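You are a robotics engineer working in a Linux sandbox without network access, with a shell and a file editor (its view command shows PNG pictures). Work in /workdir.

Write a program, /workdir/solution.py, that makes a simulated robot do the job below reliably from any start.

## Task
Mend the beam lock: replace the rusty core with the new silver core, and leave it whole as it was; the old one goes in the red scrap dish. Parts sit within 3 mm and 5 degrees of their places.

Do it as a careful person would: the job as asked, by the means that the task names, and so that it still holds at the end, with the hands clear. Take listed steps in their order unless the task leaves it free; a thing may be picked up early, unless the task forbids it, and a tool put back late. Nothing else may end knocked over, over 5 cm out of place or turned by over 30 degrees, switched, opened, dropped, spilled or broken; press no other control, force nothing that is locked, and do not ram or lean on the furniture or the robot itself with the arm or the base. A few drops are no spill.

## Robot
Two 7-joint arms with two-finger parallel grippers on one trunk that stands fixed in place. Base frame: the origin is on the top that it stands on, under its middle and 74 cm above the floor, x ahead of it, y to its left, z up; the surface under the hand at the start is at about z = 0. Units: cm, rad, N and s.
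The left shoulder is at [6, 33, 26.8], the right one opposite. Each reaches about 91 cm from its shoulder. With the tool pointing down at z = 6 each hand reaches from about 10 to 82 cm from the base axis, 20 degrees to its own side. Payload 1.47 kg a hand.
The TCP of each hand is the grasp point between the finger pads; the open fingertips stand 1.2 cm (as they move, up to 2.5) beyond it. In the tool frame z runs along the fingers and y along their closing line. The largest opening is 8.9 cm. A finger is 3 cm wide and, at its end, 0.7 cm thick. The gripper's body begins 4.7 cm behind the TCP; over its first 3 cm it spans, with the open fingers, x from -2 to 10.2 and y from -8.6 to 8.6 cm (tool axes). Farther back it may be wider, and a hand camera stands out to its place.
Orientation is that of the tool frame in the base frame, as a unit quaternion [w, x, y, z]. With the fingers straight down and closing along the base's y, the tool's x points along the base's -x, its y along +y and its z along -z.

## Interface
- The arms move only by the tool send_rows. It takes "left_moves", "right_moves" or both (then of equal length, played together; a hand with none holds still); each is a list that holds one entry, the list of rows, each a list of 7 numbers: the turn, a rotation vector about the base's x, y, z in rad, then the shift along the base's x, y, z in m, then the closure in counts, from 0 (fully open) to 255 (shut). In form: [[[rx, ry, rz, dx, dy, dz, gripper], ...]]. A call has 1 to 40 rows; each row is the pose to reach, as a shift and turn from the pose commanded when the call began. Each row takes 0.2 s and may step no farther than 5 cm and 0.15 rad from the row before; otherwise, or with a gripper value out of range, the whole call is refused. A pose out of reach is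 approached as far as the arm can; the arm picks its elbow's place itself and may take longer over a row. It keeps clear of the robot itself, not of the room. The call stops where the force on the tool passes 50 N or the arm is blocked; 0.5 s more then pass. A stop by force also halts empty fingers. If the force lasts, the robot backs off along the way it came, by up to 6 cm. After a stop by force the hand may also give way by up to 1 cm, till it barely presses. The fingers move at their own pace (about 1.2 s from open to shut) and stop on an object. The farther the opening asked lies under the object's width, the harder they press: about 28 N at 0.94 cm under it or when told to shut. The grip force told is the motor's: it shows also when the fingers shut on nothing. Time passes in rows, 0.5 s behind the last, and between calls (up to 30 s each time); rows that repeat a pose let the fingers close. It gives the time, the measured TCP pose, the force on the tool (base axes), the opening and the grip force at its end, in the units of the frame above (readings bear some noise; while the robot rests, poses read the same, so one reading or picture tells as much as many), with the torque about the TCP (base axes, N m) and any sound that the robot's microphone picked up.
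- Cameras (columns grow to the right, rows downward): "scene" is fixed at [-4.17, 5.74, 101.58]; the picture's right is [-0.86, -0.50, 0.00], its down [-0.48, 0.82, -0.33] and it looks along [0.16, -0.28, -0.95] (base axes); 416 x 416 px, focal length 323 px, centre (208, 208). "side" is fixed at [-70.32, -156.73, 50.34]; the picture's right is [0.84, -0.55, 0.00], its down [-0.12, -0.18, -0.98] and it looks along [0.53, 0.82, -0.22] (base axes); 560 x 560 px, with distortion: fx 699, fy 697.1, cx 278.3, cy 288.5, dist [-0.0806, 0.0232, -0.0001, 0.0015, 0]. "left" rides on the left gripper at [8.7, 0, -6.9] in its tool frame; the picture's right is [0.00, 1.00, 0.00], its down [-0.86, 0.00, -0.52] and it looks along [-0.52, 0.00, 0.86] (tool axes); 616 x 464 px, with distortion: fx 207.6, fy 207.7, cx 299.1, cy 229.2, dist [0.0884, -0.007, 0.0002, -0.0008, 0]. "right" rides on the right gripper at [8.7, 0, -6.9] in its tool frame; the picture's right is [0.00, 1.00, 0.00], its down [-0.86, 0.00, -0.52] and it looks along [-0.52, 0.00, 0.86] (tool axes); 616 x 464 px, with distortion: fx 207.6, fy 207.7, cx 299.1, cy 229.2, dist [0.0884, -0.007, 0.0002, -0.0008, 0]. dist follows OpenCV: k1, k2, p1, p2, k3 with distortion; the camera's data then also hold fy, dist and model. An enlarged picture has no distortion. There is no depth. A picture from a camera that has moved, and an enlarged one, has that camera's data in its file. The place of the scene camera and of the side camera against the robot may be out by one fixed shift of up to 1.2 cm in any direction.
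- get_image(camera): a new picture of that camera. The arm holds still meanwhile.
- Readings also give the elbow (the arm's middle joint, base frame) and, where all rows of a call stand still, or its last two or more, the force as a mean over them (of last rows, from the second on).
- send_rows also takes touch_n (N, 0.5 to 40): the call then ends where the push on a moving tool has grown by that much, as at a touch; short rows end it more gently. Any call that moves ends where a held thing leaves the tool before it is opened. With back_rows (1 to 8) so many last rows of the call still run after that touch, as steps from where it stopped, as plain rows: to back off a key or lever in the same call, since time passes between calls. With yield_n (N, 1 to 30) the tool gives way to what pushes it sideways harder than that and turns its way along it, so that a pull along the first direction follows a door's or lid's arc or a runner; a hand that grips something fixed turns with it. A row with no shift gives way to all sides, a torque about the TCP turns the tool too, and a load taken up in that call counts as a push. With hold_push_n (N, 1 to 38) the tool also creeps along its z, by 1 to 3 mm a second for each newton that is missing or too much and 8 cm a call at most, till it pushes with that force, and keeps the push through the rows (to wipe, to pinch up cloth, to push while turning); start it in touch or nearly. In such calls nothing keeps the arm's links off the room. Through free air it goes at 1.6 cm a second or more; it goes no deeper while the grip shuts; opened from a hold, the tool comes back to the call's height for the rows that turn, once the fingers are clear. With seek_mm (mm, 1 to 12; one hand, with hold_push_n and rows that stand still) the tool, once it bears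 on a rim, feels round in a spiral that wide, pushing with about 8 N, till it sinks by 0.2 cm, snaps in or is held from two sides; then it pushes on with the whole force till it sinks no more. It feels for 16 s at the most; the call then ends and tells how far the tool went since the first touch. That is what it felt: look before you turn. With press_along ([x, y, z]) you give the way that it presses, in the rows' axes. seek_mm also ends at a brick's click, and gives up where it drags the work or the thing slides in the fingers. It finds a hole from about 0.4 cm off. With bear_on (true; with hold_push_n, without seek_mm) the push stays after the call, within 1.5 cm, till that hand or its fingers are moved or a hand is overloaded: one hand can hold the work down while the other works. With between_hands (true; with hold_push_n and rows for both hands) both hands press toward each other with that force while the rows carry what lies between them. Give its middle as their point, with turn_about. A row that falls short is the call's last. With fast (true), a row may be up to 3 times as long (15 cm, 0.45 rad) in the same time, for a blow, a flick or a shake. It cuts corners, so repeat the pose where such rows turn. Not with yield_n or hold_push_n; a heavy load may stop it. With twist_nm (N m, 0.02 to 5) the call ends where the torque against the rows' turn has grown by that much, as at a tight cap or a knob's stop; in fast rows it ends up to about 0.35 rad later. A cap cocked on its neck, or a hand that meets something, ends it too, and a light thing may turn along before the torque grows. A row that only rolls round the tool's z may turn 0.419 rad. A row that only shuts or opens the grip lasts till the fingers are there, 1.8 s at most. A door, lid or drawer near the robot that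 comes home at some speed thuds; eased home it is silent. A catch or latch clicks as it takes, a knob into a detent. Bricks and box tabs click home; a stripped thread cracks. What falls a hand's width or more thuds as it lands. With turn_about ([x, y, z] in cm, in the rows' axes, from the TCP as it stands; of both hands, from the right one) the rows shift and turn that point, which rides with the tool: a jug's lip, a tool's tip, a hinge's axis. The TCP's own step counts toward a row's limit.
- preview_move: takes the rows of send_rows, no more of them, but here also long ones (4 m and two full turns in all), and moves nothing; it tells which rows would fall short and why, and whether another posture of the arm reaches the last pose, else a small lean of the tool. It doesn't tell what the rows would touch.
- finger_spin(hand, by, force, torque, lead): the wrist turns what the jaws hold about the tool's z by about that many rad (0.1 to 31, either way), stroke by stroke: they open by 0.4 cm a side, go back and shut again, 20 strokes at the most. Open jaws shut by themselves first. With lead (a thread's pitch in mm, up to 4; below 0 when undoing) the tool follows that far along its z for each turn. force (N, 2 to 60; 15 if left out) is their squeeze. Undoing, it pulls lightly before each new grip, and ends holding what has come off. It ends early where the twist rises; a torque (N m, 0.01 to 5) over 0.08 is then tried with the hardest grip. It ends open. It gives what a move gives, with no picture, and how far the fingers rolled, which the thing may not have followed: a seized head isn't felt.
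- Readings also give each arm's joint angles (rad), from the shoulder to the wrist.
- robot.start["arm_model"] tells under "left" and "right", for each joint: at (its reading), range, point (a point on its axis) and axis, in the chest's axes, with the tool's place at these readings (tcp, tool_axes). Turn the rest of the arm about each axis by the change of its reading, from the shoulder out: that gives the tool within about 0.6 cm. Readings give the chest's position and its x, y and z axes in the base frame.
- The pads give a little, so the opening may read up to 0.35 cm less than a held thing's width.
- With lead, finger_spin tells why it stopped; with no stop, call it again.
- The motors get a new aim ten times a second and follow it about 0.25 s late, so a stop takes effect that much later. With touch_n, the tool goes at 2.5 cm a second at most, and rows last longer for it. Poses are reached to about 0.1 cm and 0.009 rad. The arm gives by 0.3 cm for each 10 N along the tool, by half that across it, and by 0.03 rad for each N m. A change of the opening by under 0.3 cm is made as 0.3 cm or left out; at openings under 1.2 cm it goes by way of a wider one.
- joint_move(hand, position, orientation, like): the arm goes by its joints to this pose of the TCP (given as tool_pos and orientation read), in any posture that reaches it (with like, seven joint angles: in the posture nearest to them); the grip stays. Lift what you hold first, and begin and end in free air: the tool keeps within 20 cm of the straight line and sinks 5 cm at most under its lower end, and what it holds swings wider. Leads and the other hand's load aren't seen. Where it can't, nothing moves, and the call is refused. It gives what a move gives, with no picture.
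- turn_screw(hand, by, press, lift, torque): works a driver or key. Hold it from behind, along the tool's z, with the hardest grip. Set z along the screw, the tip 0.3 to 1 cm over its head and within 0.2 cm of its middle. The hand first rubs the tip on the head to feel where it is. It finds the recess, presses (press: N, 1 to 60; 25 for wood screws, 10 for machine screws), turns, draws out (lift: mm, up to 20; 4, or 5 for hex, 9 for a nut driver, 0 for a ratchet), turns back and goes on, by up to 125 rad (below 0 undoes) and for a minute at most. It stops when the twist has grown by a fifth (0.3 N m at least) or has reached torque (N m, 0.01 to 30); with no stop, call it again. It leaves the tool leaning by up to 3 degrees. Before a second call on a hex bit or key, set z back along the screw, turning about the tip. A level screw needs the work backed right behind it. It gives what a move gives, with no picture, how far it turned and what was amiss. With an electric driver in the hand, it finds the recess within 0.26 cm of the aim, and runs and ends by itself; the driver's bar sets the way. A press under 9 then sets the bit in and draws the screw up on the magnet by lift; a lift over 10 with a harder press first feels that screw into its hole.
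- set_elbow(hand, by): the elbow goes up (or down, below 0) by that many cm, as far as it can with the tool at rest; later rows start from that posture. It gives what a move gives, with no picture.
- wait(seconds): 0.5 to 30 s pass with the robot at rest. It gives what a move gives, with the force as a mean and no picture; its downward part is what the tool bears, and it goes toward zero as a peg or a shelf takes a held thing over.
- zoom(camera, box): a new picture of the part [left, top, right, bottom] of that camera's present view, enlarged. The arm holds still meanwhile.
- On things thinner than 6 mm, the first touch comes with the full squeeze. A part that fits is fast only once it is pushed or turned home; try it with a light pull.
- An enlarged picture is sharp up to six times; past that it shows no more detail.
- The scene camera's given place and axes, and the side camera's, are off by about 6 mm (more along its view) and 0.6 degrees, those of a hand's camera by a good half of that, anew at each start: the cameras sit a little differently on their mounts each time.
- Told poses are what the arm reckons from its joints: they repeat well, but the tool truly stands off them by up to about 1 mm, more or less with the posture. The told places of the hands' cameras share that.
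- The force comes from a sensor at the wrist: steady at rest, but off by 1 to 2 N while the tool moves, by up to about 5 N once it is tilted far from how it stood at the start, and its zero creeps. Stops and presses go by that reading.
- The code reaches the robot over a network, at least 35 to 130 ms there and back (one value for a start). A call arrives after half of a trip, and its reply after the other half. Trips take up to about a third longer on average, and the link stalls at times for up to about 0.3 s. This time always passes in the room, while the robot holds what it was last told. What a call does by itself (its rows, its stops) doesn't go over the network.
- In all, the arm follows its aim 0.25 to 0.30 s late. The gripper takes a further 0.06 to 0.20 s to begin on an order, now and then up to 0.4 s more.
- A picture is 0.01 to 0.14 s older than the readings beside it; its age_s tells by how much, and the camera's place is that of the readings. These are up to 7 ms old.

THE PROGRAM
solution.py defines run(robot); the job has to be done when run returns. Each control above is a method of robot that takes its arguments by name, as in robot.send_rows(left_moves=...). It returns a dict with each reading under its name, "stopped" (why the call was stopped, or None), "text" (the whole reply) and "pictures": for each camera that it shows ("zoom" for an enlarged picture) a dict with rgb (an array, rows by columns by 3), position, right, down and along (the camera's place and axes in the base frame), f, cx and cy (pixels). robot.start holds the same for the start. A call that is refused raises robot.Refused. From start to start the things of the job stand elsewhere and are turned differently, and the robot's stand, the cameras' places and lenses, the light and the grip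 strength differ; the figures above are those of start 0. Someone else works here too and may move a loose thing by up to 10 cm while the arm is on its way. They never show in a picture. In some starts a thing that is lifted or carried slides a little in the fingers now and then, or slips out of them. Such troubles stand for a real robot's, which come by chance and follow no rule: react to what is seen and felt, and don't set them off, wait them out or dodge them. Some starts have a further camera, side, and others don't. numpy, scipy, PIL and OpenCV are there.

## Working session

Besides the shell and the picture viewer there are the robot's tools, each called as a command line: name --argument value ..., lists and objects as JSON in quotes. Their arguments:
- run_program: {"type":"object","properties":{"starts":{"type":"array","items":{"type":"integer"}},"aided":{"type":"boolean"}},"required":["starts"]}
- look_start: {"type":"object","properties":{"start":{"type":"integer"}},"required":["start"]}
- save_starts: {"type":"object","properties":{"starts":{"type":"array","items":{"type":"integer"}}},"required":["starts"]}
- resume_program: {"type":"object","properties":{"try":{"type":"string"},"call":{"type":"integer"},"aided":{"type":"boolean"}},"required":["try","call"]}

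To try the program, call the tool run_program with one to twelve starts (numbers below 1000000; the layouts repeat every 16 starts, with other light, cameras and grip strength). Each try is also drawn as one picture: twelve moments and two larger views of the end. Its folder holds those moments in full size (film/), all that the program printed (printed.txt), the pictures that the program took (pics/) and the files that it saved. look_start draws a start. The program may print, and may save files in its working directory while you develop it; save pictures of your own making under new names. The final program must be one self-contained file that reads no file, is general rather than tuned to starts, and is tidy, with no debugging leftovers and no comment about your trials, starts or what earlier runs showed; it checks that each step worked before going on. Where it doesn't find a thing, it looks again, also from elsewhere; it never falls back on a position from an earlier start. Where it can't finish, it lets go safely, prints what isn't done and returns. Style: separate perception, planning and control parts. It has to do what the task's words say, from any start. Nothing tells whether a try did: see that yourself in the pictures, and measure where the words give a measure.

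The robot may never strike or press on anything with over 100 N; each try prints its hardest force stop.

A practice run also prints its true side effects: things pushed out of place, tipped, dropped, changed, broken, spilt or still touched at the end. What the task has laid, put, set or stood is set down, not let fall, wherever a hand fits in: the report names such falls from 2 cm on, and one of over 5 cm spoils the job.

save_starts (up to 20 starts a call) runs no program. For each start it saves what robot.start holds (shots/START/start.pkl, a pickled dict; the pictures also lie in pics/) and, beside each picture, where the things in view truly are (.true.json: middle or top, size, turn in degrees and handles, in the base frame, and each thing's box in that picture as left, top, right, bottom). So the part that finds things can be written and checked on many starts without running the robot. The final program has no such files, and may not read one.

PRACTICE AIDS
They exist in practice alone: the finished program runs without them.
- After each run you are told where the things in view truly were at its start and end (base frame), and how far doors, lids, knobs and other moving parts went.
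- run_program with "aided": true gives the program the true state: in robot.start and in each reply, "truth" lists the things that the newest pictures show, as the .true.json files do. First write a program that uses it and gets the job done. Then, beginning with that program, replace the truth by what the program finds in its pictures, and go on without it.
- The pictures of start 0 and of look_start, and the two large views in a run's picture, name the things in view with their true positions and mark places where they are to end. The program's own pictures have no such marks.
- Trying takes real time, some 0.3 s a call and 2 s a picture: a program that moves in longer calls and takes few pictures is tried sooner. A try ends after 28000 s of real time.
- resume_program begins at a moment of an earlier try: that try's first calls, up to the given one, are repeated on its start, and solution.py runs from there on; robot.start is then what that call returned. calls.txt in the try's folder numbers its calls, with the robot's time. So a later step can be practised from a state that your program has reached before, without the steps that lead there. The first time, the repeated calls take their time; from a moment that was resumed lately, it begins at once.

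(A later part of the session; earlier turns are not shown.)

```bash
cd /workdir && cat src/b2_models.py src/b3_scene.py
```

```text
# =============================================================================
# Perception: what the things look like
# =============================================================================

def upright(contour, half_thickness):
    """A slab that stands in the x-z plane, from its contour there."""
    return np.array([[x, y, z] for x, z in contour for y in (-half_thickness, half_thickness)])


def turned_part(*profile):
    """A round solid about the z axis, from its radii at some heights."""
    return np.vstack([circle(radius, z) for radius, z in profile])


HOUSING = prism(oblong(2.8, 4.7, 0.7, 7.5), 4.7)
BEAM_SHAPE = Shape.of([prism(oblong(19.8, 5.45, 0.8, 3.6), 1.0), HOUSING], spacing=0.4)

HOUSING_SHAPE = Shape.of(
    [HOUSING]
    + [prism(oblong(1.3, 1.4, 0.2, 7.7, y=y), 7.5) for y in (-2.8, 2.8)]
    + [np.vstack([prism(circle(0.3, 8.25, x, -3), 7.7), circle(0.2, 8.35, x, -3)]) for x in (-0.8, 0.8)],
    [circle(0.22, 7.7, y=2.8), circle(0.72, 7.5)])

PLATE_SHAPE = Shape.of(
    [prism(oblong(1.68, 4.18, 0.6, 0.78), 0)],
    [circle(0.86, 0.8), circle(0.22, 0.8, y=2.8), circle(0.4, 0.8, -0.8, -3), circle(0.4, 0.8, 0.8, -3)])

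CORE_BARREL = Shape.of(
    [turned_part((0.45, 0), (0.61, 0.15), (0.61, 0.41)), turned_part((0.61, 0.55), (0.61, 2.2)),
     turned_part((0.93, 2.2), (0.93, 2.39)), turned_part((0.74, 2.4), (0.74, 3.12), (0.67, 3.2))], spacing=0.06)

WAFER = np.array([[-0.21, 0.61, 0], [0.21, 0.61, 0], [0.21, 0.61, 0.09], [-0.21, 0.61, 0.09]])

CORE_SHAPE = CORE_BARREL + Shape.of(
    [cuboid((0.55 * s, 0.94 * s), (-0.15, 0.15), (1.92, 2.2)) for s in (-1, 1)], [oblong(0.42, 0.13, 0.01, 3.2)],
    [(*WAFER[[k - 1, k]] * [1, s, 1] + z * UP, s * Y)
     for s in (-1, 1) for z in (0.745, 0.995, 1.245, 1.495) for k in range(4)], spacing=0.06)

KEY_SHAPE = Shape.of(
    [upright([(s * x, z) for s in (-1, 1) for x, z in ((0.6, 2.9), (1.2, 3.5), (1.2, 4.7), (0.6, 5.3))], 0.3),
     upright([(s * x, z) for s in (-1, 1) for x, z in ((0.2, 0), (0.4, 0.3), (0.4, 2.9))], 0.11)], spacing=0.06)

PIN_SHAPE = Shape.of(
    [np.vstack([circle(0.07, 0), prism(circle(0.15, 2.3), 0.15)]), prism(circle(0.35, 2.5), 2.3),
     upright(circle(1.05, 0, y=3.6)[:, :2], 0.12)], spacing=0.06)

STAND_BLOCKS = [(1.6, 1.2, 2.3, 3.4, -2.0), (1.0, 1.0, 2.3, 3.4, 3.0), (1.6, 1.6, 2.1, -3.2, -2.0)]

STAND_SHAPE = (
    Shape.of([prism(oblong(6.47, 5.47, 0.1, 0.87), 0)], spacing=0.3)
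    + Shape.of([prism(oblong(a, b, 0.2, top, x, y), 0.9) for a, b, top, x, y in STAND_BLOCKS],
               [oblong(0.45, 0.18, 0.01, 2.3, 3.4, -2), circle(0.25, 2.3, 3.4, 3), circle(0.7, 2.1, -3.2, -2)]))

DISH_SHAPE = Shape.of(rims=[oblong(6.42, 4.95, 1.0, 2.97)], spacing=0.2)

# The leaflet's sheet leans back from its lower edge. Its lower half is looked for, with the lines between its panels.
SHEET = Pose(rot=spin(X, -0.47))
LEAFLET_SHAPE = Shape.of(
    lines=[(SHEET([x, 0, 0.9]), SHEET([x, 0, 14.5]), SHEET(-Y)) for x in (-21.0, -10.0, 5.0, 21.0)]
    + [(SHEET([-20.0, 0, z]), SHEET([20.0, 0, z]), SHEET(-Y)) for z in (0.1, 14.5)], spacing=0.3)


def finger_lines(opening):
    """Edges of the two fingers that stand out against the background, in the tool frame."""
    tip, lines = fingertip(opening), []
    for s in (-1, 1):
        inner, outer = s * opening / 2, s * (opening / 2 + 0.694)
        lines += [([-1.437, inner, tip - 2.7], [-1.437, inner, tip - 0.5], X),
                  ([-1.1, inner, tip - 0.189], [1.1, inner, tip - 0.189], X),
                  ([1.62, outer, tip - 0.9], [1.62, outer, tip - 0.35], X),
                  ([1.57, outer - s * 0.12, tip - 0.255], [1.57, outer - s * 0.38, tip - 0.255], X)]
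    return Shape.of(lines=lines, spacing=0.05)


def gripper_shape(opening):
    """Solids that cover the gripper, in the tool frame."""
    half, tip, solids = opening / 2, fingertip(opening), [cuboid((-2.5, 3.2), (-5, 5), (-14, -4.2))]
    for s in (-1, 1):
        solids += [cuboid((-1.55, 1.7), (s * (half - 0.03), s * (half + 0.8)), (tip - 5.5, tip - 0.15)),
                   np.vstack([cuboid((-1.6, 1.7), (s * (half + 0.2), s * (half + 1.8)), [tip - 2.2]),
                              cuboid((-1.9, 1.9), (s * 1.0, s * (4.5 + 0.6 * half)), [-5])])]
    return Shape.of(solids, spacing=50)


# =============================================================================
# Perception: the things of the job, and where they are
# =============================================================================

def box(middle, half, frame=Pose()):
    return frame @ Pose(middle), np.array(half, float)


def lying(height, slope, roll=0.0):
    """The pose of a part on its side, with its tip at a height and its head toward +x."""
    return Pose([0, 0, height], spin(Y, np.pi / 2 - slope) @ spin(UP, np.pi / 2 + roll))


def from_above(height, yaw):
    """The two ways for the tool to take an upright part, in the part's frame."""
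    return [Pose([0, 0, height], spin(UP, yaw + half_turn) @ DOWN) for half_turn in (0, np.pi)]


@dataclass(eq=False)
class Thing:
    name: str
    shape: Shape                # seen from near
    boxes: list                 # what the arms keep clear of
    size: float                 # the radius of the part of it that is looked at
    spot: tuple                 # the middle of that part
    outline: Shape = None       # seen from afar, where that differs
    colour: object = None       # a test of (red, green, blue) that holds around its spot
    yaws: tuple = (0, 2 * np.pi)    # how it may be turned
    base: object = None         # the thing or hand that carries it
    local: Pose = None          # its pose there, or in the room; None while it isn't known
    trace: np.ndarray = None    # where it was when it went missing

    @property
    def pose(self):
        return self.base.pose @ self.local if self.base else self.local

    def put(self, pose, base=None):
        self.base, self.local = base, pose

    def lose(self):
        self.trace = self.pose.pos
        self.put(None)


@dataclass(eq=False)
class Socket:
    """A hole that takes a part."""
    base: Thing
    seats: list                 # the part's poses in it
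    depth: float                # how far the part goes in
    lean: float = 0             # how far it may lean there; a socket without play is one that it snaps into


@dataclass(eq=False)
class Part(Thing):
    """A part of the lock. Its frame has its origin at its lower end, and z up when it is fitted."""
    length: float = 0
    width: float = 0            # between the pads
    grips: list = ()
    home: Socket = None         # in the lock
    berth: Socket = None        # in the stand
    rests: list = ()            # how it may lie on level ground
    stem: tuple = None          # where (the most z) and how wide it is held while the other hand takes its head
    play: tuple = ()            # how far it may turn in the fingers, about the tool's axes
    round: bool = False         # whether its head can be gripped from all sides

    @property
    def upright(self):
        return self.pose.rot[2, 2] > 0.9

    @property
    def balls(self):
        return [[*point, 0.5] for point in self.shape.points[::40]]


def either_way(*place):
    return [Pose(place), Pose(place).turned(UP, np.pi)]


class Scene:
    """What is known of the things on the table."""

    def __init__(self):
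        self.lock = lock = Thing(
            "beam lock", HOUSING_SHAPE, [box([0, 0, 2.4], [19.8, 5.5, 2.4]), box([0, 0, 3.85], [2.8, 4.7, 3.85]),
                                         box([14.5, 0, 4.2], [4, 5, 4.2])], 6.0, (0, 0, 8), BEAM_SHAPE)
        self.stand = stand = Thing(
            "stand", STAND_SHAPE, [box([0, 0, 0.45], [6.5, 5.5, 0.45])]
            + [box([x, y, top / 2], [a, b, top / 2]) for a, b, top, x, y in STAND_BLOCKS], 8.5, (0, 1, 0.9),
            colour=lambda r, g, b: (r > 1.25 * b) & (r < 1.8 * g))
        self.dish = Thing(
            "scrap dish", DISH_SHAPE, [box([0, 0, 0.2], [6.5, 5, 0.2])]
            + [box([6.3 * s, 0, 1.5], [0.2, 5, 1.5]) for s in (-1, 1)]
            + [box([0, 4.8 * s, 1.5], [6.5, 0.2, 1.5]) for s in (-1, 1)], 9.5, (0, 0, 1.5),
            colour=lambda r, g, b: r > 1.6 * g)
        self.leaflet = Thing(
            "leaflet", LEAFLET_SHAPE, [box([0, 3, 15], [21, 3, 15.5], SHEET), box([0, 12, 4], [21, 8, 4])],
            24.0, (0, 2, 4), yaws=(-2.6, -0.5))
        self.key = Part(
            "key", KEY_SHAPE, [box([0, 0, 2.65], [1.2, 0.5, 2.65])], 4.0, (0, 0, 4.1),
            colour=lambda r, g, b: b > 1.35 * r, length=5.3, width=0.6, grips=from_above(5.55, 0),
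            home=Socket(lock, [Pose([0, 0, 6.15])], 2.35), berth=Socket(stand, either_way(3.4, -2, 0.9), 1.4, 0.2),
            rests=[lying(0.3, 0)], stem=(2.2, 0.8), play=(0.015, 0.05, 0.01))
        self.pin = Part(
            "ring pin", PIN_SHAPE, [box([0, 0, 2.35], [1.1, 0.4, 2.35])], 3.6, (0, 0, 2.4),
            length=4.7, width=0.24, grips=from_above(5.2, 0),
            home=Socket(lock, either_way(0, 2.8, 6.2), 2.3), berth=Socket(stand, either_way(3.4, 3, 0.9), 1.4, 0.2),
            rests=[lying(0.55, -0.1), lying(0.12, 0.1)], stem=(1.9, 0.3), play=(0.02, 0.05, 0.02))
        self.plate = Part(
            "plate", PLATE_SHAPE, [box([0, 0, 0.4], [1.7, 4.2, 0.4])], 6.0, (0, 0, 0.8),
            length=0.8, width=3.4, grips=from_above(2.57, np.pi / 2),
            home=Socket(lock, [Pose([0, 0, 7.7])], 0.8), rests=[Pose()], play=(0.02, 0.06, 0.01))
        self.old_core = self.core("rusty core", lambda r, g, b: r > 1.3 * b)
        self.new_core = self.core("new core", lambda r, g, b: r < 1.5 * b)
        self.things = [self.lock, self.stand, self.dish, self.leaflet,
                       self.key, self.pin, self.plate, self.old_core, self.new_core]
        for part in (self.key, self.pin, self.plate, self.old_core):
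            part.put(part.home.seats[0], lock)

    def core(self, name, colour):
        return Part(
            name, CORE_SHAPE, [box([0, 0, 1.6], [0.95, 0.95, 1.6])], 3.0, (0, 0, 2.4), CORE_BARREL, colour,
            length=3.2, width=1.48, grips=from_above(5.04, np.pi / 2), home=Socket(self.lock, either_way(0, 0, 5.3), 2.2),
            rests=[lying(0.6, 0.164), Pose()], stem=(1.55, 1.2), play=(0.02, 0.06, 0.06), round=True)

    def known(self):
        return [thing for thing in self.things
                if thing.local is not None and (thing.base is None or thing.base.pose is not None)]

    def standing(self, but=None):
        """The known things that no hand holds."""
        return [thing for thing in self.known() if thing is not but and thing.base in (None, *self.things)]

    def ground(self, points, but=None):
        """The height of what a thing would lie on at each point."""
        heights = np.zeros(len(points))
        for thing in self.standing(but):
            if thing in (self.lock, self.stand, self.dish) or (thing is self.plate and thing.base):
                for frame, half in thing.boxes:
                    frame = thing.pose @ frame
                    over = np.all(np.abs(frame.local(points)[:, :2]) < half[:2], axis=1)
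                    heights[over] = np.maximum(heights[over], frame.pos[2] + half[2])
        return heights


def best_of(fits, near=None):
    """Of some poses with their supports, the one that is borne out best; a small move from a pose is preferred."""
    return max(fits, key=lambda entry: entry[1] - (0.1 * sum(near.gap(entry[0])) if near else 0), default=(near, 0))


class Eyes:
    """Finds things with the hands' cameras, and enters them in the scene."""

    MOUNT = Pose([8.67, 0, -6.9], spin(Y, -np.radians(31.16)) @ spin(UP, np.pi / 2))
    SURE = 0.52     # the share of a shape's edges that a picture has to bear out
    LIKELY = 0.4    # the same, for a thing that is expected at its place

    def __init__(self, robot, scene):
        self.robot, self.scene = robot, scene
        self.mounts = {side: self.MOUNT for side in SIDES}

    # ---- pictures

    def picture(self, hand, point, radius):
        """An enlarged picture of what lies within a radius of a point, and the tool's pose with it."""
        lens = self.robot.start["pictures"][hand.side]
        frame = np.array(lens["rgb"].shape[1::-1])
        seen = (hand.pose @ self.mounts[hand.side]).local(point)
        ray = seen[:2] / max(seen[2], 1)
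        half = np.clip(lens["f"] * radius / max(seen[2], 1), frame[0] / 12, frame[0] / 2) * frame / frame[0]
        middle = lens["f"] * ray * (1 + lens["dist"][0] * min(ray @ ray, 2)) + [lens["cx"], lens["cy"]]
        middle = np.clip(middle, half, frame - half)
        corners = [int(round(value)) for value in np.r_[middle - half, middle + half]]
        picture = self.robot.zoom(camera=hand.side, box=corners)["pictures"]["zoom"]
        axes = Rotation.from_matrix(np.c_[picture["right"], picture["down"], picture["along"]]).as_matrix()
        return picture, Pose(hand.pose.pos, axes @ self.MOUNT.rot.T)

    def view(self, hand, point, radius, subjects=()):
        """A view in which the grippers and all things but the subjects may block the sight."""
        picture, tool = self.picture(hand, point, radius)
        shapes = [gripper_shape(one.opening).at(one.pose) for one in (hand, hand.other)]
        shapes += [thing.shape.at(thing.pose) for thing in self.scene.known() if thing not in subjects]
        return View(picture, tool @ self.mounts[hand.side], [hull for shape in shapes for hull in shape.hulls])

    def finger_sights(self, hand):
        """Views of the two fingers at their present opening, in the tool frame."""
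        tips = [[0, s * hand.opening / 2, fingertip(hand.opening) - 0.8] for s in (-1, 1)]
        tips = tips if hand.opening > 2 else [np.mean(tips, 0)]
        return [(View(self.picture(hand, hand.pose(tip), 3.2)[0], self.MOUNT), finger_lines(hand.opening))
                for tip in tips]

    def calibrate(self, side, sights):
        """Finds how a camera sits on its hand from where it sees the fingers. Tells whether it could."""
        pose, support = best_of(
            fit(sights, Pose(), self.MOUNT, [0.3] * 3 + [0.008] * 3, 0.2, start.shifted(depth * self.MOUNT.rot[:, 2]))
            for start in search(*sights[-1], [Pose()], grid(1.0, 0.06, self.MOUNT.rot.T[:2]), 0.06, 1)
            for depth in (0, -0.5, 0.5))
        log('  calibrated', side, support, (pose.inverse() @ self.MOUNT).pos - self.MOUNT.pos)
        if support > self.SURE:
            self.mounts[side] = pose.inverse() @ self.MOUNT
        return support > self.SURE

    # ---- things that stand or lie on the table

    def whole(self, thing):
        """The thing with the parts that are fitted to it, and their shape."""
        if isinstance(thing, Part):
            return [thing], thing.outline or thing.shape
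        fitted = [part for part in self.scene.things if part.base is thing is self.scene.lock]
        return [thing, *fitted], sum((part.shape.at(part.local) for part in fitted), thing.shape)

    def refine(self, view, thing, guess, reach):
        """The pose near a guess that fits a view best, and its support."""
        shape, middle = self.whole(thing)[1], guess(np.multiply(thing.spot, 0.6))
        pivot, step = Pose(middle, spin(UP, np.arctan2(guess.rot[1, 2], guess.rot[0, 2]))), thing.size / 50
        loose = isinstance(thing, Part)
        turns = [nudged(guess, pivot, [0, 0, 0, 0, 0, angle]) for angle in np.arange(-3, 4) * (0.06 if loose else 0.03)]
        raised = loose and guess.pos[2] > 2
        doubts = [0.5, 0.5, 0.3 if raised else 0.04, 0.1 * raised, 0.15 * raised + 0.02 * loose, 0.1]
        return best_of(fit([(view, shape)], start, pivot, doubts, 2 * step)
                       for start in search(view, shape, turns, grid(reach, step), step, 2))

    def locate(self, hand, thing, at=None):
        """Measures a thing that should be about where it was. Tells whether it is there."""
        point = thing.pose(thing.spot if at is None else at)
        view = self.view(hand, point, thing.size, self.whole(thing)[0])
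        pose, support = self.refine(view, thing, thing.pose, 1.3)
        note('locate', hand, thing, view, pose, support)
        if support > self.SURE:
            thing.put(pose)
        return support > self.SURE

    def candidates(self, view, thing, rest, point, radius):
        """The likeliest poses of a thing that rests in a given way within a radius of a point."""
        loose, shape = isinstance(thing, Part), thing.outline or thing.shape
        step = max(0.2, thing.size / 25, radius / 55)
        shifts = grid(radius, step) + [point[0], point[1], 0]
        if loose:
            shifts[:, 2] = self.scene.ground(shifts, thing)
        rest = rest.shifted(rest(thing.spot) * [-1, -1, 0])
        spots = shifts + rest(thing.spot)
        likely = view.shows(spots, []) & (shifts[:, 0] > 0)
        if thing.colour:
            likely &= view.around(thing.colour(*np.moveaxis(view.rgb + 4.0, 2, 0)), spots, thing.size / 6) > 0.4
        if loose:
            likely &= view.around(view.clearness.max(0), spots, thing.size / 2) > 0.06
            for other in self.scene.standing(thing):
                if isinstance(other, Part) and other.base is None:
                    likely &= np.linalg.norm(spots - other.pose(other.spot), axis=1) > 1.2
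        apart = np.clip(1.5 * step / np.linalg.norm(rest(shape.points)[:, :2], axis=1).max(), 0.065, 0.5)
        turns = [Pose.level(0, 0, 0, yaw) @ rest for yaw in np.arange(*thing.yaws, apart)]
        return search(view, shape, turns, shifts[likely], step, 3) if likely.any() else []

    def discover(self, hand, thing, point, radius):
        """Looks for a thing, turned any way, within a radius of a point. Tells whether it is there."""
        subjects, shape = self.whole(thing)
        view = self.view(hand, point, 1.2 * radius + thing.size / 2, subjects)
        fits, near = [], None
        for rest in thing.rests if isinstance(thing, Part) else [Pose()]:
            for guess in self.candidates(view, thing, rest, point, radius):
                if best_of(fits)[1] > self.SURE + 0.15 and np.linalg.norm(guess(thing.spot) - near) > 1.5:
                    break
                if near is None or np.linalg.norm(guess(thing.spot) - near) > 1.5:
                    near = guess(thing.spot)
                    close = self.view(hand, near, 1.4 * thing.size, subjects)
                for half_turn in (0, np.pi) if thing in (self.scene.lock, self.scene.plate) else (0,):
                    pose, support = self.refine(close, thing, guess.turned(UP, half_turn), max(0.6, thing.size / 8))
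                    if pose:
                        fits.append((pose, support * min(1, close.shows(pose(shape.points[::5])).mean() / 0.7)))
                        note(f'discover {guess.score:.2f}', hand, thing, close, *fits[-1])
        pose, support = best_of(fits)
        if support > self.SURE:
            thing.put(pose)
        return support > self.SURE

    def is_bare(self, hand, pose, half):
        """Tells whether a patch of the table shows no edges."""
        view = self.view(hand, pose.pos, 1.3 * max(half))
        points = pose(grid(1, 0.05) * [*half, 0])
        points = points[view.shows(points)]
        busy = (view.around(view.edge_maps(3).max(0).repeat(3, 0).repeat(3, 1), points, 0) > 0.75).mean()
        log('  bare', busy, view.index)
        return busy < 0.05

    # ---- parts in a hand or in a socket

    def match(self, view, part, guess, pivot, doubts, turns, shifts):
        """Fits a part near a guess, starting from the best of some turns about a pivot and some shifts."""
        shape = part.outline or part.shape
        starts = search(view, shape, [nudged(guess, pivot, np.r_[0, 0, 0, turn]) for turn in turns], shifts, 0.06, 3)
        pose, support = best_of((fit([(view, shape)], guess, pivot, doubts, 0.12, start)
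                                 for start in [guess, *starts]), guess)
        if part.round:
            rolls = [pose.turned(UP, roll) for roll in np.arange(-16, 16) * np.pi / 32]
            pose, support = best_of(fit([(view, part.shape)], start, start, [0.01] * 3 + [0.003, 0.003, 0.1], 0.1)
                                    for start in [pose, *search(view, part.shape, rolls, np.zeros((1, 3)), 0.04, 3)])
        return pose, support

    def measure_hold(self, hand, sure_of_height=False):
        """Measures how the held part sits in the fingers. Tells whether it is seen there."""
        part = hand.part
        view = self.view(hand, part.pose([0, 0, 0.45 * part.length]), 0.9 * part.size, [part])
        shifts = grid(0.9, 0.06, hand.pose.rot.T[[0, 2]])
        shifts = shifts[np.abs(shifts @ hand.pose.rot[:, 2]) < (0.01 if sure_of_height else 0.5)]
        pose, support = self.match(view, part, part.pose, hand.pose @ Pose([0, 0, 1.5]),
                                   [0.1, 0.05, 0.02 if sure_of_height else 0.2, *part.play],
                                   np.outer(np.arange(-8, 9) * 0.04, Y), shifts)
        note('hold', hand, part, view, pose, support)
        if support > self.LIKELY:
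            part.put(hand.pose.inverse() @ pose, hand)
        return support > self.LIKELY

    def measure_offer(self, hand, part):
        """Measures the part that the other hand holds out, head first. Tells whether it is seen."""
        view = self.view(hand, part.pose([0, 0, 0.7 * part.length]), part.size, [part])
        pose, support = self.match(view, part, part.pose, part.pose @ Pose([0, 0, part.length / 2]),
                                   [0.2, 0.2, 0.1, 0.04, 0.04, 0.1], np.outer(np.arange(-4, 5) * 0.1, UP),
                                   grid(0.8, 0.06, part.pose.rot.T[:2]))
        note('offer', hand, part, view, pose, support)
        if support > self.LIKELY:
            part.put(part.base.pose.inverse() @ pose, part.base)
        return support > self.LIKELY

    def measure_seat(self, hand, part, socket, seat):
        """Measures a part that may stand in a socket, fully in or not. Tells whether it is there."""
        guess = socket.base.pose @ seat
        view = self.view(hand, guess([0, 0, 0.75 * part.length]), part.size, [part])
        turns = grid(socket.lean, 0.05)
        pose, support = self.match(view, part, guess, guess @ Pose([0, 0, socket.depth / 2]),
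                                   [0.03, 0.03, 0.05 if socket.lean else 0.3, *[0.02 + socket.lean] * 3], turns,
                                   np.outer(np.arange(-0.06, 0.2 if socket.lean else socket.depth, 0.06), UP))
        note('seat', hand, part, view, pose, support)
        if support > self.LIKELY:
            part.put(socket.base.pose.inverse() @ pose, socket.base)
        return support > self.LIKELY
```

```bash
cd /workdir && cat src/c_plan.py
```

```text
# =============================================================================
# Planning
# =============================================================================

# The arm stretched upward, from its shoulder: a point on each joint's axis, and the TCP.
JOINT_POINTS = np.array([[0, 0, 0], [0, 0, 0], [0, 0, 0], [5.25, 0, 29.3],
                         [-2.5, 0, 63.55], [-2.5, 0, 63.55], [-10.1, 0, 73.25]])
STRETCHED_TOOL = Pose([-10.1, 0, 88.23], np.diag([-1.0, -1.0, 1.0]))

# Balls that cover the stretched right arm (the left is its mirror image): link, x, y, z, radius.
ARM_BALLS = np.array(
    [[0, 0, 0, z, 5.2] for z in (-24, -20, -16, -12)]
    + [[1, 0, -0.5, -8, 5.2], [1, 0, -1, -4, 5.2], [1, 0, -1.5, 0, 5.4], [1, 0, 3, 0, 5.2]]
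    + [[2, 0, 8, 0, 5.4], [2, 0, 8.3, 5, 5.2], [2, 0, 8.3, 10, 5.4], [2, 0, 3, 10, 5.2], [2, 0, -0.5, 10, 5.2],
       [2, 0, 0, 15, 5]]
    + [[3, 0, 0, 20, 5], [3, 2.5, 1.5, 25, 5], [3, 5.25, 3, 29.3, 5], [3, 5.25, -2, 29.3, 5]]
    + [[4, 5.25, -6.5, 29.3, 5], [4, 1.5, -7, 34, 4.6], [4, -2.5, -6.5, 38.5, 4.8], [4, -2.5, -0.5, 38.5, 4.8],
       [4, -2.5, 0, 43, 4.6]]
    + [[5, -2.5, 0, 48, 4.5], [5, -2.5, -3.5, 53, 3.6], [5, -2.5, -6, 58, 3.4], [5, -2.5, -5.5, 63.55, 4]]
    + [[6, -2.5, 1.5, 63.55, 4.4], [6, -6.3, 0.5, 64, 4.4], [6, -10.1, 0, 64.5, 4.4], [6, -10.1, 0, 68.5, 4.2]])

# Balls that cover the gripper's body and its camera, in the tool frame: x, y, z, radius.
HAND_BALLS = np.array([[0, 0, -15.5, 4.2], [0, 0, -12, 4.2], [0, -1.5, -9, 3.6], [0, 1.5, -9, 3.6],
                       [5, 0, -10, 2.6], [8.5, -1.6, -7.7, 2.3], [8.5, 1.6, -7.7, 2.3]])


def finger_balls(opening):
    """Balls that cover the two fingers and their links, in the tool frame."""
    half, tip = opening / 2, fingertip(opening)
    one = [[0, 3.2 + 0.35 * half, -6, 2.0], [0, 1.9 + 0.85 * half, tip - 5.2, 1.9], [0, half + 0.6, tip - 3, 1.5]]
    one += [[x, half + 0.35, tip - 0.6, 0.6] for x in (-1, 0, 1)]
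    return np.vstack([one, np.multiply(one, [1, -1, 1, 1])])


MEETING = np.array([28.0, 0.0, 23.0])
SPARE_OPENING = 1.0
HOVER = 6.0


def approach(tool, height=HOVER):
    return [tool.shifted(height * UP), tool]


def plumb(tool, over):
    """The pose of the tool nearest to a given one that points straight down, over a point."""
    return Pose([over[0], over[1], tool.pos[2]], spin(UP, (tool @ Pose(rot=DOWN)).yaw) @ DOWN)


class Kinematics:
    """Forward and inverse kinematics of one arm."""

    def __init__(self, start, side):
        model = start["arm_model"][side]
        self.shoulder = np.add(start["chest position"], model["point"][0])
        self.sense = np.sign(model["axis"][0][2])
        self.axes = [Y if k % 2 else UP * self.sense for k in range(7)]
        self.low, self.high = np.array(model["range"]).T

    def frames(self, joints):
        """How each link has moved from the stretched arm, for many postures: turns and shifts."""
        joints = np.atleast_2d(joints)
        turns, shifts = [np.tile(np.eye(3), (len(joints), 1, 1))], [np.tile(self.shoulder, (len(joints), 1))]
        for axis, point, angle in zip(self.axes, JOINT_POINTS, joints.T):
            turn = turns[-1] @ spin(axis, angle)
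            shifts.append(shifts[-1] + turns[-1] @ point - turn @ point)
            turns.append(turn)
        return np.stack(turns, 1), np.stack(shifts, 1)

    def tool(self, joints):
        turns, shifts = self.frames(joints)
        return Pose(shifts[0, 7], turns[0, 7]) @ STRETCHED_TOOL

    def balls(self, joints, opening, load=None):
        """Centres (posture, ball, xyz), radii and links of the balls that cover the arm."""
        hand = np.vstack([HAND_BALLS, finger_balls(opening), np.reshape([] if load is None else load, (-1, 4))])
        links = np.r_[ARM_BALLS[:, 0], np.full(len(hand), 7)].astype(int)
        points = np.vstack([ARM_BALLS[:, 1:4] * [1, self.sense, 1], STRETCHED_TOOL(hand[:, :3])])
        turns, shifts = self.frames(joints)
        centres = np.einsum("nbij,bj->nbi", turns[:, links], points) + shifts[:, links]
        return centres, np.r_[ARM_BALLS[:, 4], hand[:, 3]], links

    def postures(self, pose, step=0.05):
        """All postures within the joints' ranges that reach a pose, sampled over the last joint."""
        q7 = np.arange(self.low[6], self.high[6], step)
        link6 = pose.rot @ STRETCHED_TOOL.rot.T @ spin(self.axes[6], -q7)
        reach = pose.pos + link6 @ (JOINT_POINTS[5] - STRETCHED_TOOL.pos) - self.shoulder
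        upper, fore = JOINT_POINTS[3], JOINT_POINTS[5] - JOINT_POINTS[3]
        cosine = ((reach ** 2).sum(1) - upper @ upper - fore @ fore) / (2 * np.linalg.norm(upper) * np.linalg.norm(fore))
        keep = np.abs(cosine) < 1
        if not keep.any():
            return np.zeros((0, 7))
        q7, link6, along = q7[keep], link6[keep], unit(reach[keep])
        q4 = np.arccos(cosine[keep]) + np.arctan2(upper[0], upper[2]) - np.arctan2(fore[0], fore[2])
        bend = spin(Y, q4)
        own_along = unit(upper + bend @ fore)
        own_across = np.cross(Y, own_along)
        # The elbow swings about the line to the wrist until the forearm is square to joint 6.
        axis6 = link6[:, :, 1]
        lean = (axis6 * along).sum(1)
        first = axis6 - lean[:, None] * along
        size = np.linalg.norm(first, axis=1) + 1e-9
        first /= size[:, None]
        cosine = -lean * (bend[:, :, 2] * own_along).sum(1) / (size * (bend[:, :, 2] * own_across).sum(1))
        sine = np.sqrt(np.maximum(1 - cosine ** 2, 0))
        found = []
        for swing, flip in itertools.product((1, -1), (1, -1)):
            across = cosine[:, None] * first + swing * sine[:, None] * np.cross(along, first)
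            link3 = (np.stack([along, across, np.cross(along, across)], 2)
                     @ np.stack([own_along, own_across, np.cross(own_along, own_across)], 1))
            wrist = np.swapaxes(link3 @ bend, 1, 2) @ link6
            joints = np.c_[self.sense * np.arctan2(flip * link3[:, 1, 2], flip * link3[:, 0, 2]),
                           flip * np.arccos(np.clip(link3[:, 2, 2], -1, 1)),
                           self.sense * np.arctan2(flip * link3[:, 2, 1], -flip * link3[:, 2, 0]), q4,
                           self.sense * np.arctan2(-wrist[:, 0, 1], wrist[:, 1, 1]),
                           np.arctan2(-wrist[:, 2, 0], wrist[:, 2, 2]), q7]
            found.append(joints[(np.abs(cosine) <= 1) & (self.slack(joints) > 0)])
        return np.vstack(found)

    def slack(self, joints):
        """The least distance of any joint from an end of its range."""
        return np.minimum(joints - self.low, self.high - joints).min(-1)

    def follow(self, joints, pose):
        """Where many postures end when they go to a pose with the least joint motion.

        Also gives how freely each can move there (the Jacobian's least singular value)."""
        joints = np.array(joints, float)
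        for _ in range(40):
            turns, shifts = self.frames(joints)
            tcp = turns[:, 7] @ STRETCHED_TOOL.pos + shifts[:, 7]
            left = np.c_[pose.pos - tcp, 25 * rotvec(pose.rot @ np.swapaxes(turns[:, 7] @ STRETCHED_TOOL.rot, 1, 2))]
            axes = np.einsum("nkij,kj->nki", turns[:, :7], np.array(self.axes))
            points = np.einsum("nkij,kj->nki", turns[:, :7], JOINT_POINTS) + shifts[:, :7]
            rates = np.concatenate([np.cross(axes, tcp[:, None] - points), 25 * axes], 2)
            square = np.swapaxes(rates, 1, 2) @ rates
            size = np.linalg.norm(left, axis=1)
            if np.percentile(size, 90) < 0.01:
                break
            left *= np.minimum(1, 2.5 / (size + 1e-9))[:, None]
            joints += (rates @ np.linalg.solve(square + 0.3 * np.eye(6), left[..., None]))[..., 0]
        freedom = np.sqrt(np.maximum(np.linalg.eigvalsh(square)[:, 0], 0))
        return joints, np.where(size < 0.1, freedom, 0)


class Room:
    """The space that the arms may use, and the boxes in it that they keep clear of."""

    def __init__(self, scene):
        self.scene = scene
        self.low, self.high = np.array([-35.0, -70.0, 0.0]), np.array([68.0, 49.0, 88.0])
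        self.fixed = [box([-2, 0, 6], [9.5, 3.5, 6]),       # the camera mast and its foot
                      box([0, 0, 45], [2.2, 2.2, 45], Pose([0, 0, 10], spin(Y, -0.245)))]

    def widen(self, points, by):
        """Takes the space to either side of some points as free of walls."""
        sideways = np.reshape(points, (-1, 3))[:, 1]
        self.low[1], self.high[1] = min(self.low[1], sideways.min() - by), max(self.high[1], sideways.max() + by)

    def to_things(self, points, parts=True, but=None):
        """How far each point is from the nearest box."""
        boxes = self.fixed + [(thing.pose @ frame, half) for thing in self.scene.standing(but)
                              if parts or not isinstance(thing, Part) for frame, half in thing.boxes]
        if self.scene.leaflet.pose is None:
            boxes.append(box([50, 0, 14], [20, 100, 14]))    # what hasn't been seen yet
        least = np.inf
        for frame, half in boxes:
            out = np.abs(frame.local(points)) - half
            least = np.minimum(least, np.linalg.norm(np.maximum(out, 0), axis=-1) + np.minimum(out.max(-1), 0))
        return least

    def distance(self, points, parts=True):
        """How far each point is from the bounds and from the nearest box."""
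        return np.minimum(np.minimum(points - self.low, self.high - points).min(-1), self.to_things(points, parts))


class Planner:
    """Chooses postures, and joint paths between them."""

    # Raised and pointing ahead, with the shoulder's bulge turned away from the work.
    REST = np.array([2.4, 0.35, -2.4, 1.75, 0.0, 1.55, 0.0])

    def __init__(self, start, room):
        self.arms = {side: Kinematics(start, side) for side in SIDES}
        self.room = room
        self.random = np.random.default_rng(0)

    def clearance(self, side, joints, opening, other=None, load=None):
        """The least gap of each posture to the room, to the arm itself and to the other arm.

        Without a load (balls in the tool frame) the fingers are at work and may touch things."""
        arm = self.arms[side]
        centres, radii, links = arm.balls(joints, opening, load)
        other_joints, other_opening = other or (self.REST, 0.0)
        theirs, their_radii, _ = self.arms[other_side(side)].balls(other_joints, other_opening)

        def least_gap(one, one_radii, two, two_radii):
            square = (one ** 2).sum(-1)[:, :, None] + (two ** 2).sum(-1)[:, None] - 2 * one @ np.swapaxes(two, 1, 2)
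            return (np.sqrt(np.maximum(square, 0)) - one_radii[:, None] - two_radii).min((1, 2))

        travelling = load is not None
        body = (links > 1) & ((radii > 1.6) | travelling)
        gaps = [(self.room.distance(centres[:, body], travelling) - radii[body]).min(1) * (1 if travelling else 2),
                least_gap(centres[:, body], radii[body], theirs, their_radii)]
        for near, far in ((links <= 2, links >= 5), ((links == 3) | (links == 4), links == 7), (links == 0, links == 4)):
            gaps.append(least_gap(centres[:, near], radii[near], centres[:, far], radii[far]))
        gaps.append(least_gap(centres[:, links == 5], radii[links == 5],
                              centres[:, links == 7], radii[links == 7]) + 2)
        return np.min(gaps, 0)

    def rate(self, side, joints, poses, opening, other):
        """Takes postures through some poses. Gives where the usable ones end, and their merits."""
        arm, merit = self.arms[side], np.ones(len(joints))
        for pose in poses:
            if len(joints):
                joints, freedom = arm.follow(joints, pose)
                merit = np.min([merit, self.clearance(side, joints, opening, other) / 5, arm.slack(joints) / 0.35,
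                                (freedom - 1.5) / 7, (1.7 - np.abs(joints[:, 1])) / 0.7], 0)
                joints, merit = joints[merit > -0.2], merit[merit > -0.2]
        return joints, merit

    def choices(self, side, poses, opening, near=None, other=None):
        """Postures at the first pose from which the arm can go through all poses, best first, with their merits."""
        joints, merit = self.rate(side, self.arms[side].postures(poses[-1], 0.1), poses[::-1], opening, other)
        rank = merit - 0.1 * np.abs(joints[:, 1])
        if near is not None:
            rank -= 0.025 * np.linalg.norm(joints - near, axis=1)
        order = np.argsort(-rank)
        return joints[order], merit[order]

    def merit(self, side, poses, opening):
        """How well an arm reaches some poses: 1 with ease, under 0 not at all."""
        return self.choices(side, poses, opening)[1].max(initial=-1)

    def path(self, side, begin, end, opening, other, load):
        """Postures from begin to end with clear straight stretches between them."""
        arm = self.arms[side]
        at_ends = self.clearance(side, np.array([begin, end]), opening, other, load)

        def clear(a, b):
            joints = np.linspace(a, b, 2 + int(np.abs(b - a).max() / 0.04))
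            # An end may be tighter than the way has to be; the margin grows with the distance from it.
            margin = np.min([np.minimum(gap - 0.4 + 6 * np.linalg.norm(joints - posture, axis=1), 3.0)
                             for gap, posture in zip(at_ends, (begin, end))], 0)
            return np.all(self.clearance(side, joints, opening, other, load) > margin)

        if clear(begin, end):
            return [begin, end]
        trees = [[[begin]], [[end]]]
        for attempt in range(1500):
            spread = 0.3 + attempt / 300
            aim = begin + self.random.random() * (end - begin) + self.random.normal(0, spread, 7)
            aim = np.clip(aim, arm.low + 0.15, arm.high - 0.15)
            grown, waiting = trees[attempt % 2], trees[1 - attempt % 2]
            branch = min(grown, key=lambda way: np.linalg.norm(way[-1] - aim))
            aim = branch[-1] + (aim - branch[-1]) * min(1, 0.8 / np.linalg.norm(aim - branch[-1]))
            if not clear(branch[-1], aim):
                continue
            grown.append(branch + [aim])
            partner = min(waiting, key=lambda way: np.linalg.norm(way[-1] - aim))
            if clear(aim, partner[-1]):
                way = grown[-1] + partner[::-1]
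                return self.shorten(way[::-1] if attempt % 2 else way, clear)
        return None

    def shorten(self, way, clear):
        for _ in range(60):
            if len(way) < 3:
                break
            i, j = np.sort(self.random.choice(len(way) - 1, 2, replace=False))
            a, b = (way[k] + self.random.random() * (way[k + 1] - way[k]) for k in (i, j))
            if clear(a, b):
                way = way[:i + 1] + [a, b] + way[j + 1:]
        short, k = [way[0]], 0
        while k < len(way) - 1:
            k = next(j for j in range(len(way) - 1, k, -1) if j == k + 1 or clear(way[k], way[j]))
            short.append(way[k])
        return short

    # ---- grips and places

    def best_grip(self, part, opening, targets, sides=SIDES):
        """The hand and the grip that reach an upright part, and one of its targets, best."""
        def merit(side, grip):
            there = max((self.merit(side, approach(target @ grip), opening) for target in targets), default=1)
            return min(self.merit(side, approach(part.pose @ grip), opening), there)

        best, side, grip = max(((merit(side, grip), side, grip) for side in sides for grip in part.grips),
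                               key=lambda entry: entry[0])
        if best < -0.15:
            raise Failure(f"no hand reaches the {part.name}")
        return side, grip

    def side_grips(self, part):
        """Ways to take a lying part from above: the tool's pose, the width, and whether its head stays free."""
        pose, grips = part.pose, []
        heading = np.arctan2(pose.rot[1, 2], pose.rot[0, 2])
        points = Pose.level(*pose.pos[:2], 0, heading).local(pose(part.shape.points))
        lowest, length = points[:, 2].min(), points[:, 0].max()
        reach, width = part.stem
        ways = [(reach - 1.5 - back, 0, 0, width, True) for back in (0, 0.3, 0.6)]
        for middle in np.arange(1.0, length + 1, 0.4):
            ways.append((middle, 0, 0, 2 * np.abs(points[np.abs(points[:, 0] - middle) < 1.6, 1]).max(), False))
        ways += [(length / 2, aside, np.pi / 2, length, False) for aside in (0, -1.1, 1.1)]
        for (along, aside, turn, width, head_free), half_turn in itertools.product(ways, (0, np.pi)):
            tool = Pose([along, aside, lowest + 0.12 + fingertip(width)], spin(UP, turn + half_turn) @ DOWN)
            grips.append((Pose.level(*pose.pos[:2], 0, heading) @ tool, width, head_free))
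        return grips

    def best_side_grip(self, part, sides=SIDES, to_hand_over=True):
        """The hand and the side grip that have room for the fingers; if it can be, one that leaves the head free."""
        ranked = []
        for tool, width, head_free in self.side_grips(part):
            fingers = finger_balls(width + SPARE_OPENING)
            room = (self.room.to_things(tool(fingers[:, :3]) + 0.3 * UP, but=part) - fingers[:, 3]).min()
            central = -0.02 * np.linalg.norm((tool.pos - part.pose([0, 0, part.length / 2]))[:2])
            if room > -0.1:
                ranked.append((min(room, 0.3) + central + (head_free and to_hand_over and room > 0.15),
                               tool, width, head_free))
        ranked = sorted(ranked, key=lambda entry: -entry[0])[:12]
        options = []
        for (rank, tool, width, head_free), side in itertools.product(ranked, sides):
            merit = self.merit(side, approach(tool), width + SPARE_OPENING)
            if merit > -0.1:
                options.append((rank + 3 * min(merit, 0.35) + 0.1 * merit, side, tool, width, head_free))
        if not options:
            raise Failure(f"the fingers find no room at the {part.name}")
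        return max(options, key=lambda entry: entry[0])[1:]

    def bare_spot(self, side, near, radius, opening):
        """A pose of the tool, pointing down at the table, with room for a radius around it."""
        lock = self.room.scene.lock.pose.pos
        spots = grid(45, 2) + [lock[0], lock[1], 0]
        spots = spots[(spots[:, 0] > 12) & (spots[:, 0] < 48)]
        columns = np.min([np.linalg.norm((spots - arm.shoulder)[:, :2], axis=1) for arm in self.arms.values()], 0)
        room = np.minimum(self.room.to_things(spots + 0.5 * UP), columns - 8)
        cost = np.linalg.norm((spots - near)[:, :2], axis=1) + 15 * np.maximum(radius + 2 - room, 0)
        options, tried = [], []
        for spot in spots[np.argsort(cost)]:
            if len(tried) < 10 and all(np.linalg.norm(spot - old) > 5 for old in tried):
                tried.append(spot)
                for yaw in np.arange(4) * np.pi / 2:
                    tool = Pose(spot + 2.7 * UP, spin(UP, yaw) @ DOWN)
                    options.append((self.merit(side, approach(tool), opening) - 0.05 * len(tried), tool))
                if max(entry[0] for entry in options) > 0.6:
                    break
        return max(options, key=lambda entry: entry[0])[1]

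    def lookout(self, point, height, sides=SIDES):
        """A hand and a pose of its tool from which its camera looks down on a point."""
        options = []
        for away in (0, 6, 12):
            place = np.r_[point[:2] + away * unit(np.subtract([27, 0], point[:2]) + 1e-6), height]
            for side, yaw in itertools.product(sides, np.arange(4) * np.pi / 2):
                tool = Pose(place, spin(UP, yaw) @ DOWN)
                options.append((self.merit(side, [tool], 6) - 0.02 * away - 0.01 * yaw, side, tool))
            if max(entry[0] for entry in options) > 0.6:
                break
        return max(options, key=lambda entry: entry[0])[1:]

    @staticmethod
    def offer(side, hold):
        """The tool's pose for holding a part out to the other hand, with both tools leaning alike."""
        theirs = -hold.rot[:, 2]
        apart = unit(UP - theirs)
        up = -(UP + theirs) + 0.05 * X
        up = unit(up - apart * (up @ apart))
        aside = apart * (1 if side == "right" else -1)
        rot = np.array([np.cross(aside, up), aside, up])
        return Pose(MEETING - rot @ hold.pos, rot)

    @staticmethod
    def head_grip(part, giver, near=None):
        """How to take the head of a part that another tool holds out: with the camera away from that tool."""
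        tools = [part.pose @ grip for grip in part.grips]
        if part.round:
            away = tools[0].rot.T @ giver.rot[:, 2]
            return tools[0].turned(UP, np.arctan2(away[1], away[0]))
        if near:
            return min(tools, key=lambda tool: tool.gap(near)[1])
        return max(tools, key=lambda tool: tool.rot[:, 0] @ (giver.rot[:, 2] + X))
```

```bash
cd /workdir && cat src/d_control.py dev/hook.py dev/lg.sh dev/build.sh
```

```text
# =============================================================================
# Control
# =============================================================================

class Lost(Failure):
    """The held part has left the fingers."""


class Struck(Failure):
    """A travelling arm has met something."""


class Rig:
    """The robot: passes calls on and keeps both hands' readings fresh."""

    def __init__(self, robot, planner):
        self.robot, self.planner = robot, planner
        self.hands = {side: Hand(self, side) for side in SIDES}
        self.sounds = ""

    def call(self, control, **arguments):
        reply = getattr(self.robot, control)(**arguments)
        for hand in self.hands.values():
            hand.read(reply)
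        self.sounds += str(reply.get("heard") or "")
        return reply


class Hand:
    """One arm with its gripper."""

    def __init__(self, rig, side):
        self.rig, self.side = rig, side
        self.arm = rig.planner.arms[side]
        self.read(rig.robot.start)
        self.aim = self.pose        # the pose last commanded
        self.closure = 255 * (1 - min(self.opening / FULL_OPENING, 1))
        self.part, self.width = None, None      # what it holds, and the opening at which it took it

    @property
    def other(self):
        return self.rig.hands[other_side(self.side)]

    def read(self, reply):
        if self.side + "_tool_pos" in reply:
            w, x, y, z = reply[self.side + "_orientation"]
            self.pose = Pose(reply[self.side + "_tool_pos"], Rotation.from_quat([x, y, z, w]).as_matrix())
            self.force = np.array(reply[self.side + "_force"], float)
            self.opening = reply[self.side + "_grip_width"]
            self.joints = np.array(reply[self.side + "_joint angles"], float)

    def check_hold(self):
        if self.part and self.opening < min(0.4 * self.width, self.width - 0.1):
            part, self.part = self.part, None
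            if part.base is self:
                part.lose()
                raise Lost(f"the {part.name} left the fingers")

    # ---- straight moves

    def rows(self, pose, step):
        shift, turn = pose.pos - self.aim.pos, rotvec(pose.rot @ self.aim.rot.T)
        count = int(np.clip(np.ceil(max(np.linalg.norm(shift) / step, np.linalg.norm(turn) / 0.1)), 1, 37))
        return [[*map(float, np.r_[turn, shift / 100] * k / count), float(self.closure)] for k in range(1, count + 1)]

    def move(self, pose, step=1.5, rest=0, **options):
        """Goes straight to a pose. Tells whether it got there without a stop."""
        rows = self.rows(pose, step)
        reply = self.rig.call("send_rows", **{self.side + "_moves": [rows + rows[-1:] * rest]}, **options)
        arrived = not reply["stopped"] and not any("out of reach" in key for key in reply)
        self.aim = pose if arrived else self.pose
        self.check_hold()
        return arrived

    def slide(self, by, step=1.0, **options):
        return self.move(self.aim.shifted(by), step, **options)

    def settle(self, pose, within=0.07):
        """In free air: goes to a pose and corrects until the readings agree."""
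        self.move(pose, rest=1)
        for _ in range(3):
            distance, angle = self.pose.gap(pose)
            if distance < within and angle < 0.012:
                break
            if distance > 0.25 or angle > 0.02:
                self.aim = self.pose
                self.move(pose, rest=1)
            else:
                self.move(self.aim.shifted(0.6 * (pose.pos - self.pose.pos)), rest=1)
        if self.pose.gap(pose)[0] > 0.4 or self.pose.gap(pose)[1] > 0.04:
            raise Failure(f"the {self.side} hand can't reach its pose")

    # ---- the fingers

    def set_opening(self, opening):
        closure = float(np.clip(255 * (1 - opening / FULL_OPENING), 0, 255))
        if closure != self.closure:
            self.closure = closure
            self.move(self.aim, rest=2)

    def grasp(self, part, least, most):
        """Shuts on a part. Tells whether the fingers stopped at a width that it has."""
        self.set_opening(0)
        if not least < self.opening < most:
            log('   grasp', self.opening, least, most)
            return False
        hold = self.aim.inverse() @ part.pose
        axis = hold.rot[:, 2]
        if abs(axis[1]) < 0.5:      # the pads bring the part's axis into their middle plane
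            squared = Rotation.from_rotvec(np.cross(axis, unit(axis * [1, 0, 1]))).as_matrix()
            hold = Pose(hold.pos * [1, 0, 1], squared @ hold.rot)
        part.put(hold, self)
        self.part, self.width = part, self.opening
        return True

    def release(self, opening):
        if self.part and self.part.base is self:
            self.part.put(self.part.pose)
        self.part = None
        self.set_opening(opening)

    # ---- moves in contact

    def press(self, limit, zero, floor):
        """Pushes down in small steps, easing off side loads, until a snap, a force limit or a height."""
        load = self.force - zero
        for _ in range(45):
            if "snap" in self.rig.sounds or self.pose.pos[2] < floor:
                break
            self.slide([0.02 * load[0], 0.02 * load[1], -0.1])
            load = self.force - zero
            if load[2] > limit:
                break
        log('   press', load, self.pose.pos[2] - floor, self.rig.sounds)
        self.move(self.pose)

    def feel_down(self, floor):
        """Goes down gently until the tool bears on something. Tells whether it does above a height."""
        zero = self.force
        if self.slide((floor - self.aim.pos[2]) * UP, 0.1, touch_n=4):
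            return False
        log('   touch', self.force - zero, self.pose.pos[2] - floor)
        self.press(5, zero, floor)
        return True

    # ---- long moves

    def travel(self, poses, beside_other=False):
        """Goes to the first pose, in a posture from which the others are in reach."""
        planner = self.rig.planner
        if not beside_other:
            self.other.rest()
        other = (self.other.joints, self.other.opening)
        postures, merits = planner.choices(self.side, poses, self.opening, self.joints, other)
        tried = []
        for joints, merit in zip(postures, merits):
            if len(tried) < 5 and all(np.abs(joints - old).max() > 0.5 for old in tried):
                tried.append(joints)
                if not self.go_by_joints(joints):
                    log('   no way', joints)
                    continue
                got = planner.rate(self.side, self.joints[None], poses, self.opening, other)[1].max(initial=-1)
                if got > min(merit - 0.2, 0.4) and self.can_reach(poses):
                    self.settle(poses[0], 0.2)
                    return
                log('   got', got, merit, joints, self.joints)
        raise Failure(f"the {self.side} arm finds no way to {np.round(poses[-1].pos)}")

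    def can_reach(self, poses):
        rows = [self.rows(pose, np.inf)[-1] for pose in poses]
        text = self.rig.call("preview_move", **{self.side + "_moves": [rows]})["text"]
        if "every row is in reach" not in text: log('   preview', text[:300])
        return "every row is in reach" in text

    def rest(self):
        goal = np.r_[Planner.REST[:6], self.joints[6]]
        if np.abs(self.joints - goal).max() > 0.3 and not self.go_by_joints(goal):
            raise Failure(f"the {self.side} arm can't get out of the way")

    def go_by_joints(self, goal):
        """Takes the tool to where a posture has it; plans anew where the arm strays from the path."""
        load = [[*self.part.local(ball[:3]), ball[3]] for ball in self.part.balls] if self.part else []
        for _ in range(4):
            way = self.rig.planner.path(self.side, self.joints, goal, self.opening,
                                        (self.other.joints, self.other.opening), load)
            if way is None:
                return False
            steps = [joints for a, b in zip(way, way[1:])
                     for joints in np.linspace(a, b, 2 + int(np.abs((b - a) * STEP_WEIGHTS).max()))[1:]]
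            if all(self.step_by_joints(joints) for joints in steps):
                break
        distance, angle = self.pose.gap(self.arm.tool(goal))
        return distance < 1 and angle < 0.05

    def step_by_joints(self, joints):
        pose, before = self.arm.tool(joints), self.pose
        x, y, z, w = Rotation.from_matrix(pose.rot).as_quat().tolist()
        try:
            reply = self.rig.call("joint_move", hand=self.side, position=pose.pos.tolist(),
                                  orientation=[w, x, y, z], like=joints.tolist())
        except self.rig.robot.Refused as e:
            log('   refused', e, self.joints, joints)
            return False
        self.aim = self.pose if reply["stopped"] else pose
        if reply["stopped"] or np.abs(self.joints - joints).max() > 0.3: log('   jm', reply["stopped"], self.joints - joints)
        self.check_hold()
        if reply["stopped"]:
            ahead = unit(pose.pos - before.pos)
            self.rig.planner.room.fixed.append(box(self.pose.pos + 2 * ahead, [2, 2, 2]))
            self.slide(-8 * ahead, touch_n=10)
            raise Struck(f"the {self.side} arm met something at {np.round(self.pose.pos)}")
        return np.abs(self.joints - joints).max() < 0.5


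STEP_WEIGHTS = np.array([1.25, 1.25, 1.25, 1.25, 1, 1, 0.6])


import pickle,time
np.set_printoptions(precision=2,suppress=True,linewidth=160)
OUT=open('log.txt','w')
def log(*a): print(*[round(float(x),2) if isinstance(x,(float,np.floating)) else x for x in a],file=OUT,flush=True)
LOG=[];TRUTH={};CALLS=[0]
NAMES={'beam lock':'carrier beam','stand':'core stand','scrap dish':'red scrap dish','leaflet':'beam lock leaflet','key':'blue key','ring pin':'ring pin','plate':'retaining plate','rusty core':'rusty core','new core':'new silver core'}
def pp(p): return None if p is None else (p.pos,p.rot)
def note(tag,hand,thing,view,pose,support):
    t=TRUTH.get(NAMES[thing.name]); e=''
    if t and pose is not None:
        c=pose([0,0,thing.length/2]) if isinstance(thing,Part) else pose([0,9.65,0]) if thing.name=='leaflet' else pose.pos
        e=f"err {(c-t['centre'])[:3 if isinstance(thing,Part) else 2]} yaw {(np.degrees(pose.yaw)-t['yaw']+180)%360-180:.1f} tilt {np.degrees(np.arccos(min(1,pose.rot[2,2]))):.1f}/{t['tilt']}"
    log(f'   [{view.index}]',tag,hand.side[0],thing.name,support,e)
    LOG[view.index]['notes'].append(dict(tag=tag,name=thing.name,pose=pp(pose),support=support,fitted=[p.name for p in JOB[0].scene.things if p.base is thing is JOB[0].scene.lock]))
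_view=Eyes.view
def view(s,hand,point,radius,subjects=()):
    v=_view(s,hand,point,radius,subjects); v.index=len(LOG); known=s.scene.known()
    LOG.append(dict(side=hand.side,png=cv2.imencode('.png',v.rgb)[1],f=v.focal,centre=v.centre,camera=pp(v.camera),point=np.array(point),radius=radius,subjects=[t.name for t in subjects],
      scene={t.name:(pp(t.local),t.base and (getattr(t.base,'name',None) or t.base.side)) for t in known},hands={h.side:(pp(h.pose),h.opening,h.joints) for h in (hand,hand.other)},truth=dict(TRUTH),notes=[],call=CALLS[0]))
    return v
Eyes.view=view
JOB=[]
_init=Job.__init__
def init(s,robot): _init(s,robot); JOB.append(s)
Job.__init__=init
class Spy:
    def __init__(s,r): s._r=r; s.start=r.start; s.Refused=r.Refused
    def __getattr__(s,n):
        def f(**k):
            CALLS[0]+=1
            o=getattr(s._r,n)(**k)
            for t in o.get('truth') or []: TRUTH[t['name']]=t
            return o
        return f
_run=run
def run(robot):
    try: _run(Spy(robot))
    finally:
        pickle.dump(LOG,open('log.pkl','wb')); OUT.close()
        print(''.join(l for l in open('log.txt') if 'TROUBLE' in l)[:600],'cpu',round(time.process_time()))
# lg.sh start [pattern to drop]
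d=$(ls -d /workdir/runs/*_start$1 | tail -1); grep -v "${2:-XXXX}" $d/log.txt | cut -c1-170
cd /workdir; cat src/a_head.py src/b1_shapes.py src/b2_models.py src/b3_scene.py src/c_plan.py src/d_control.py src/e_job.py dev/hook.py $@ > solution.py; python -m pyflakes solution.py 2>/dev/null; python -c "import solution"
```

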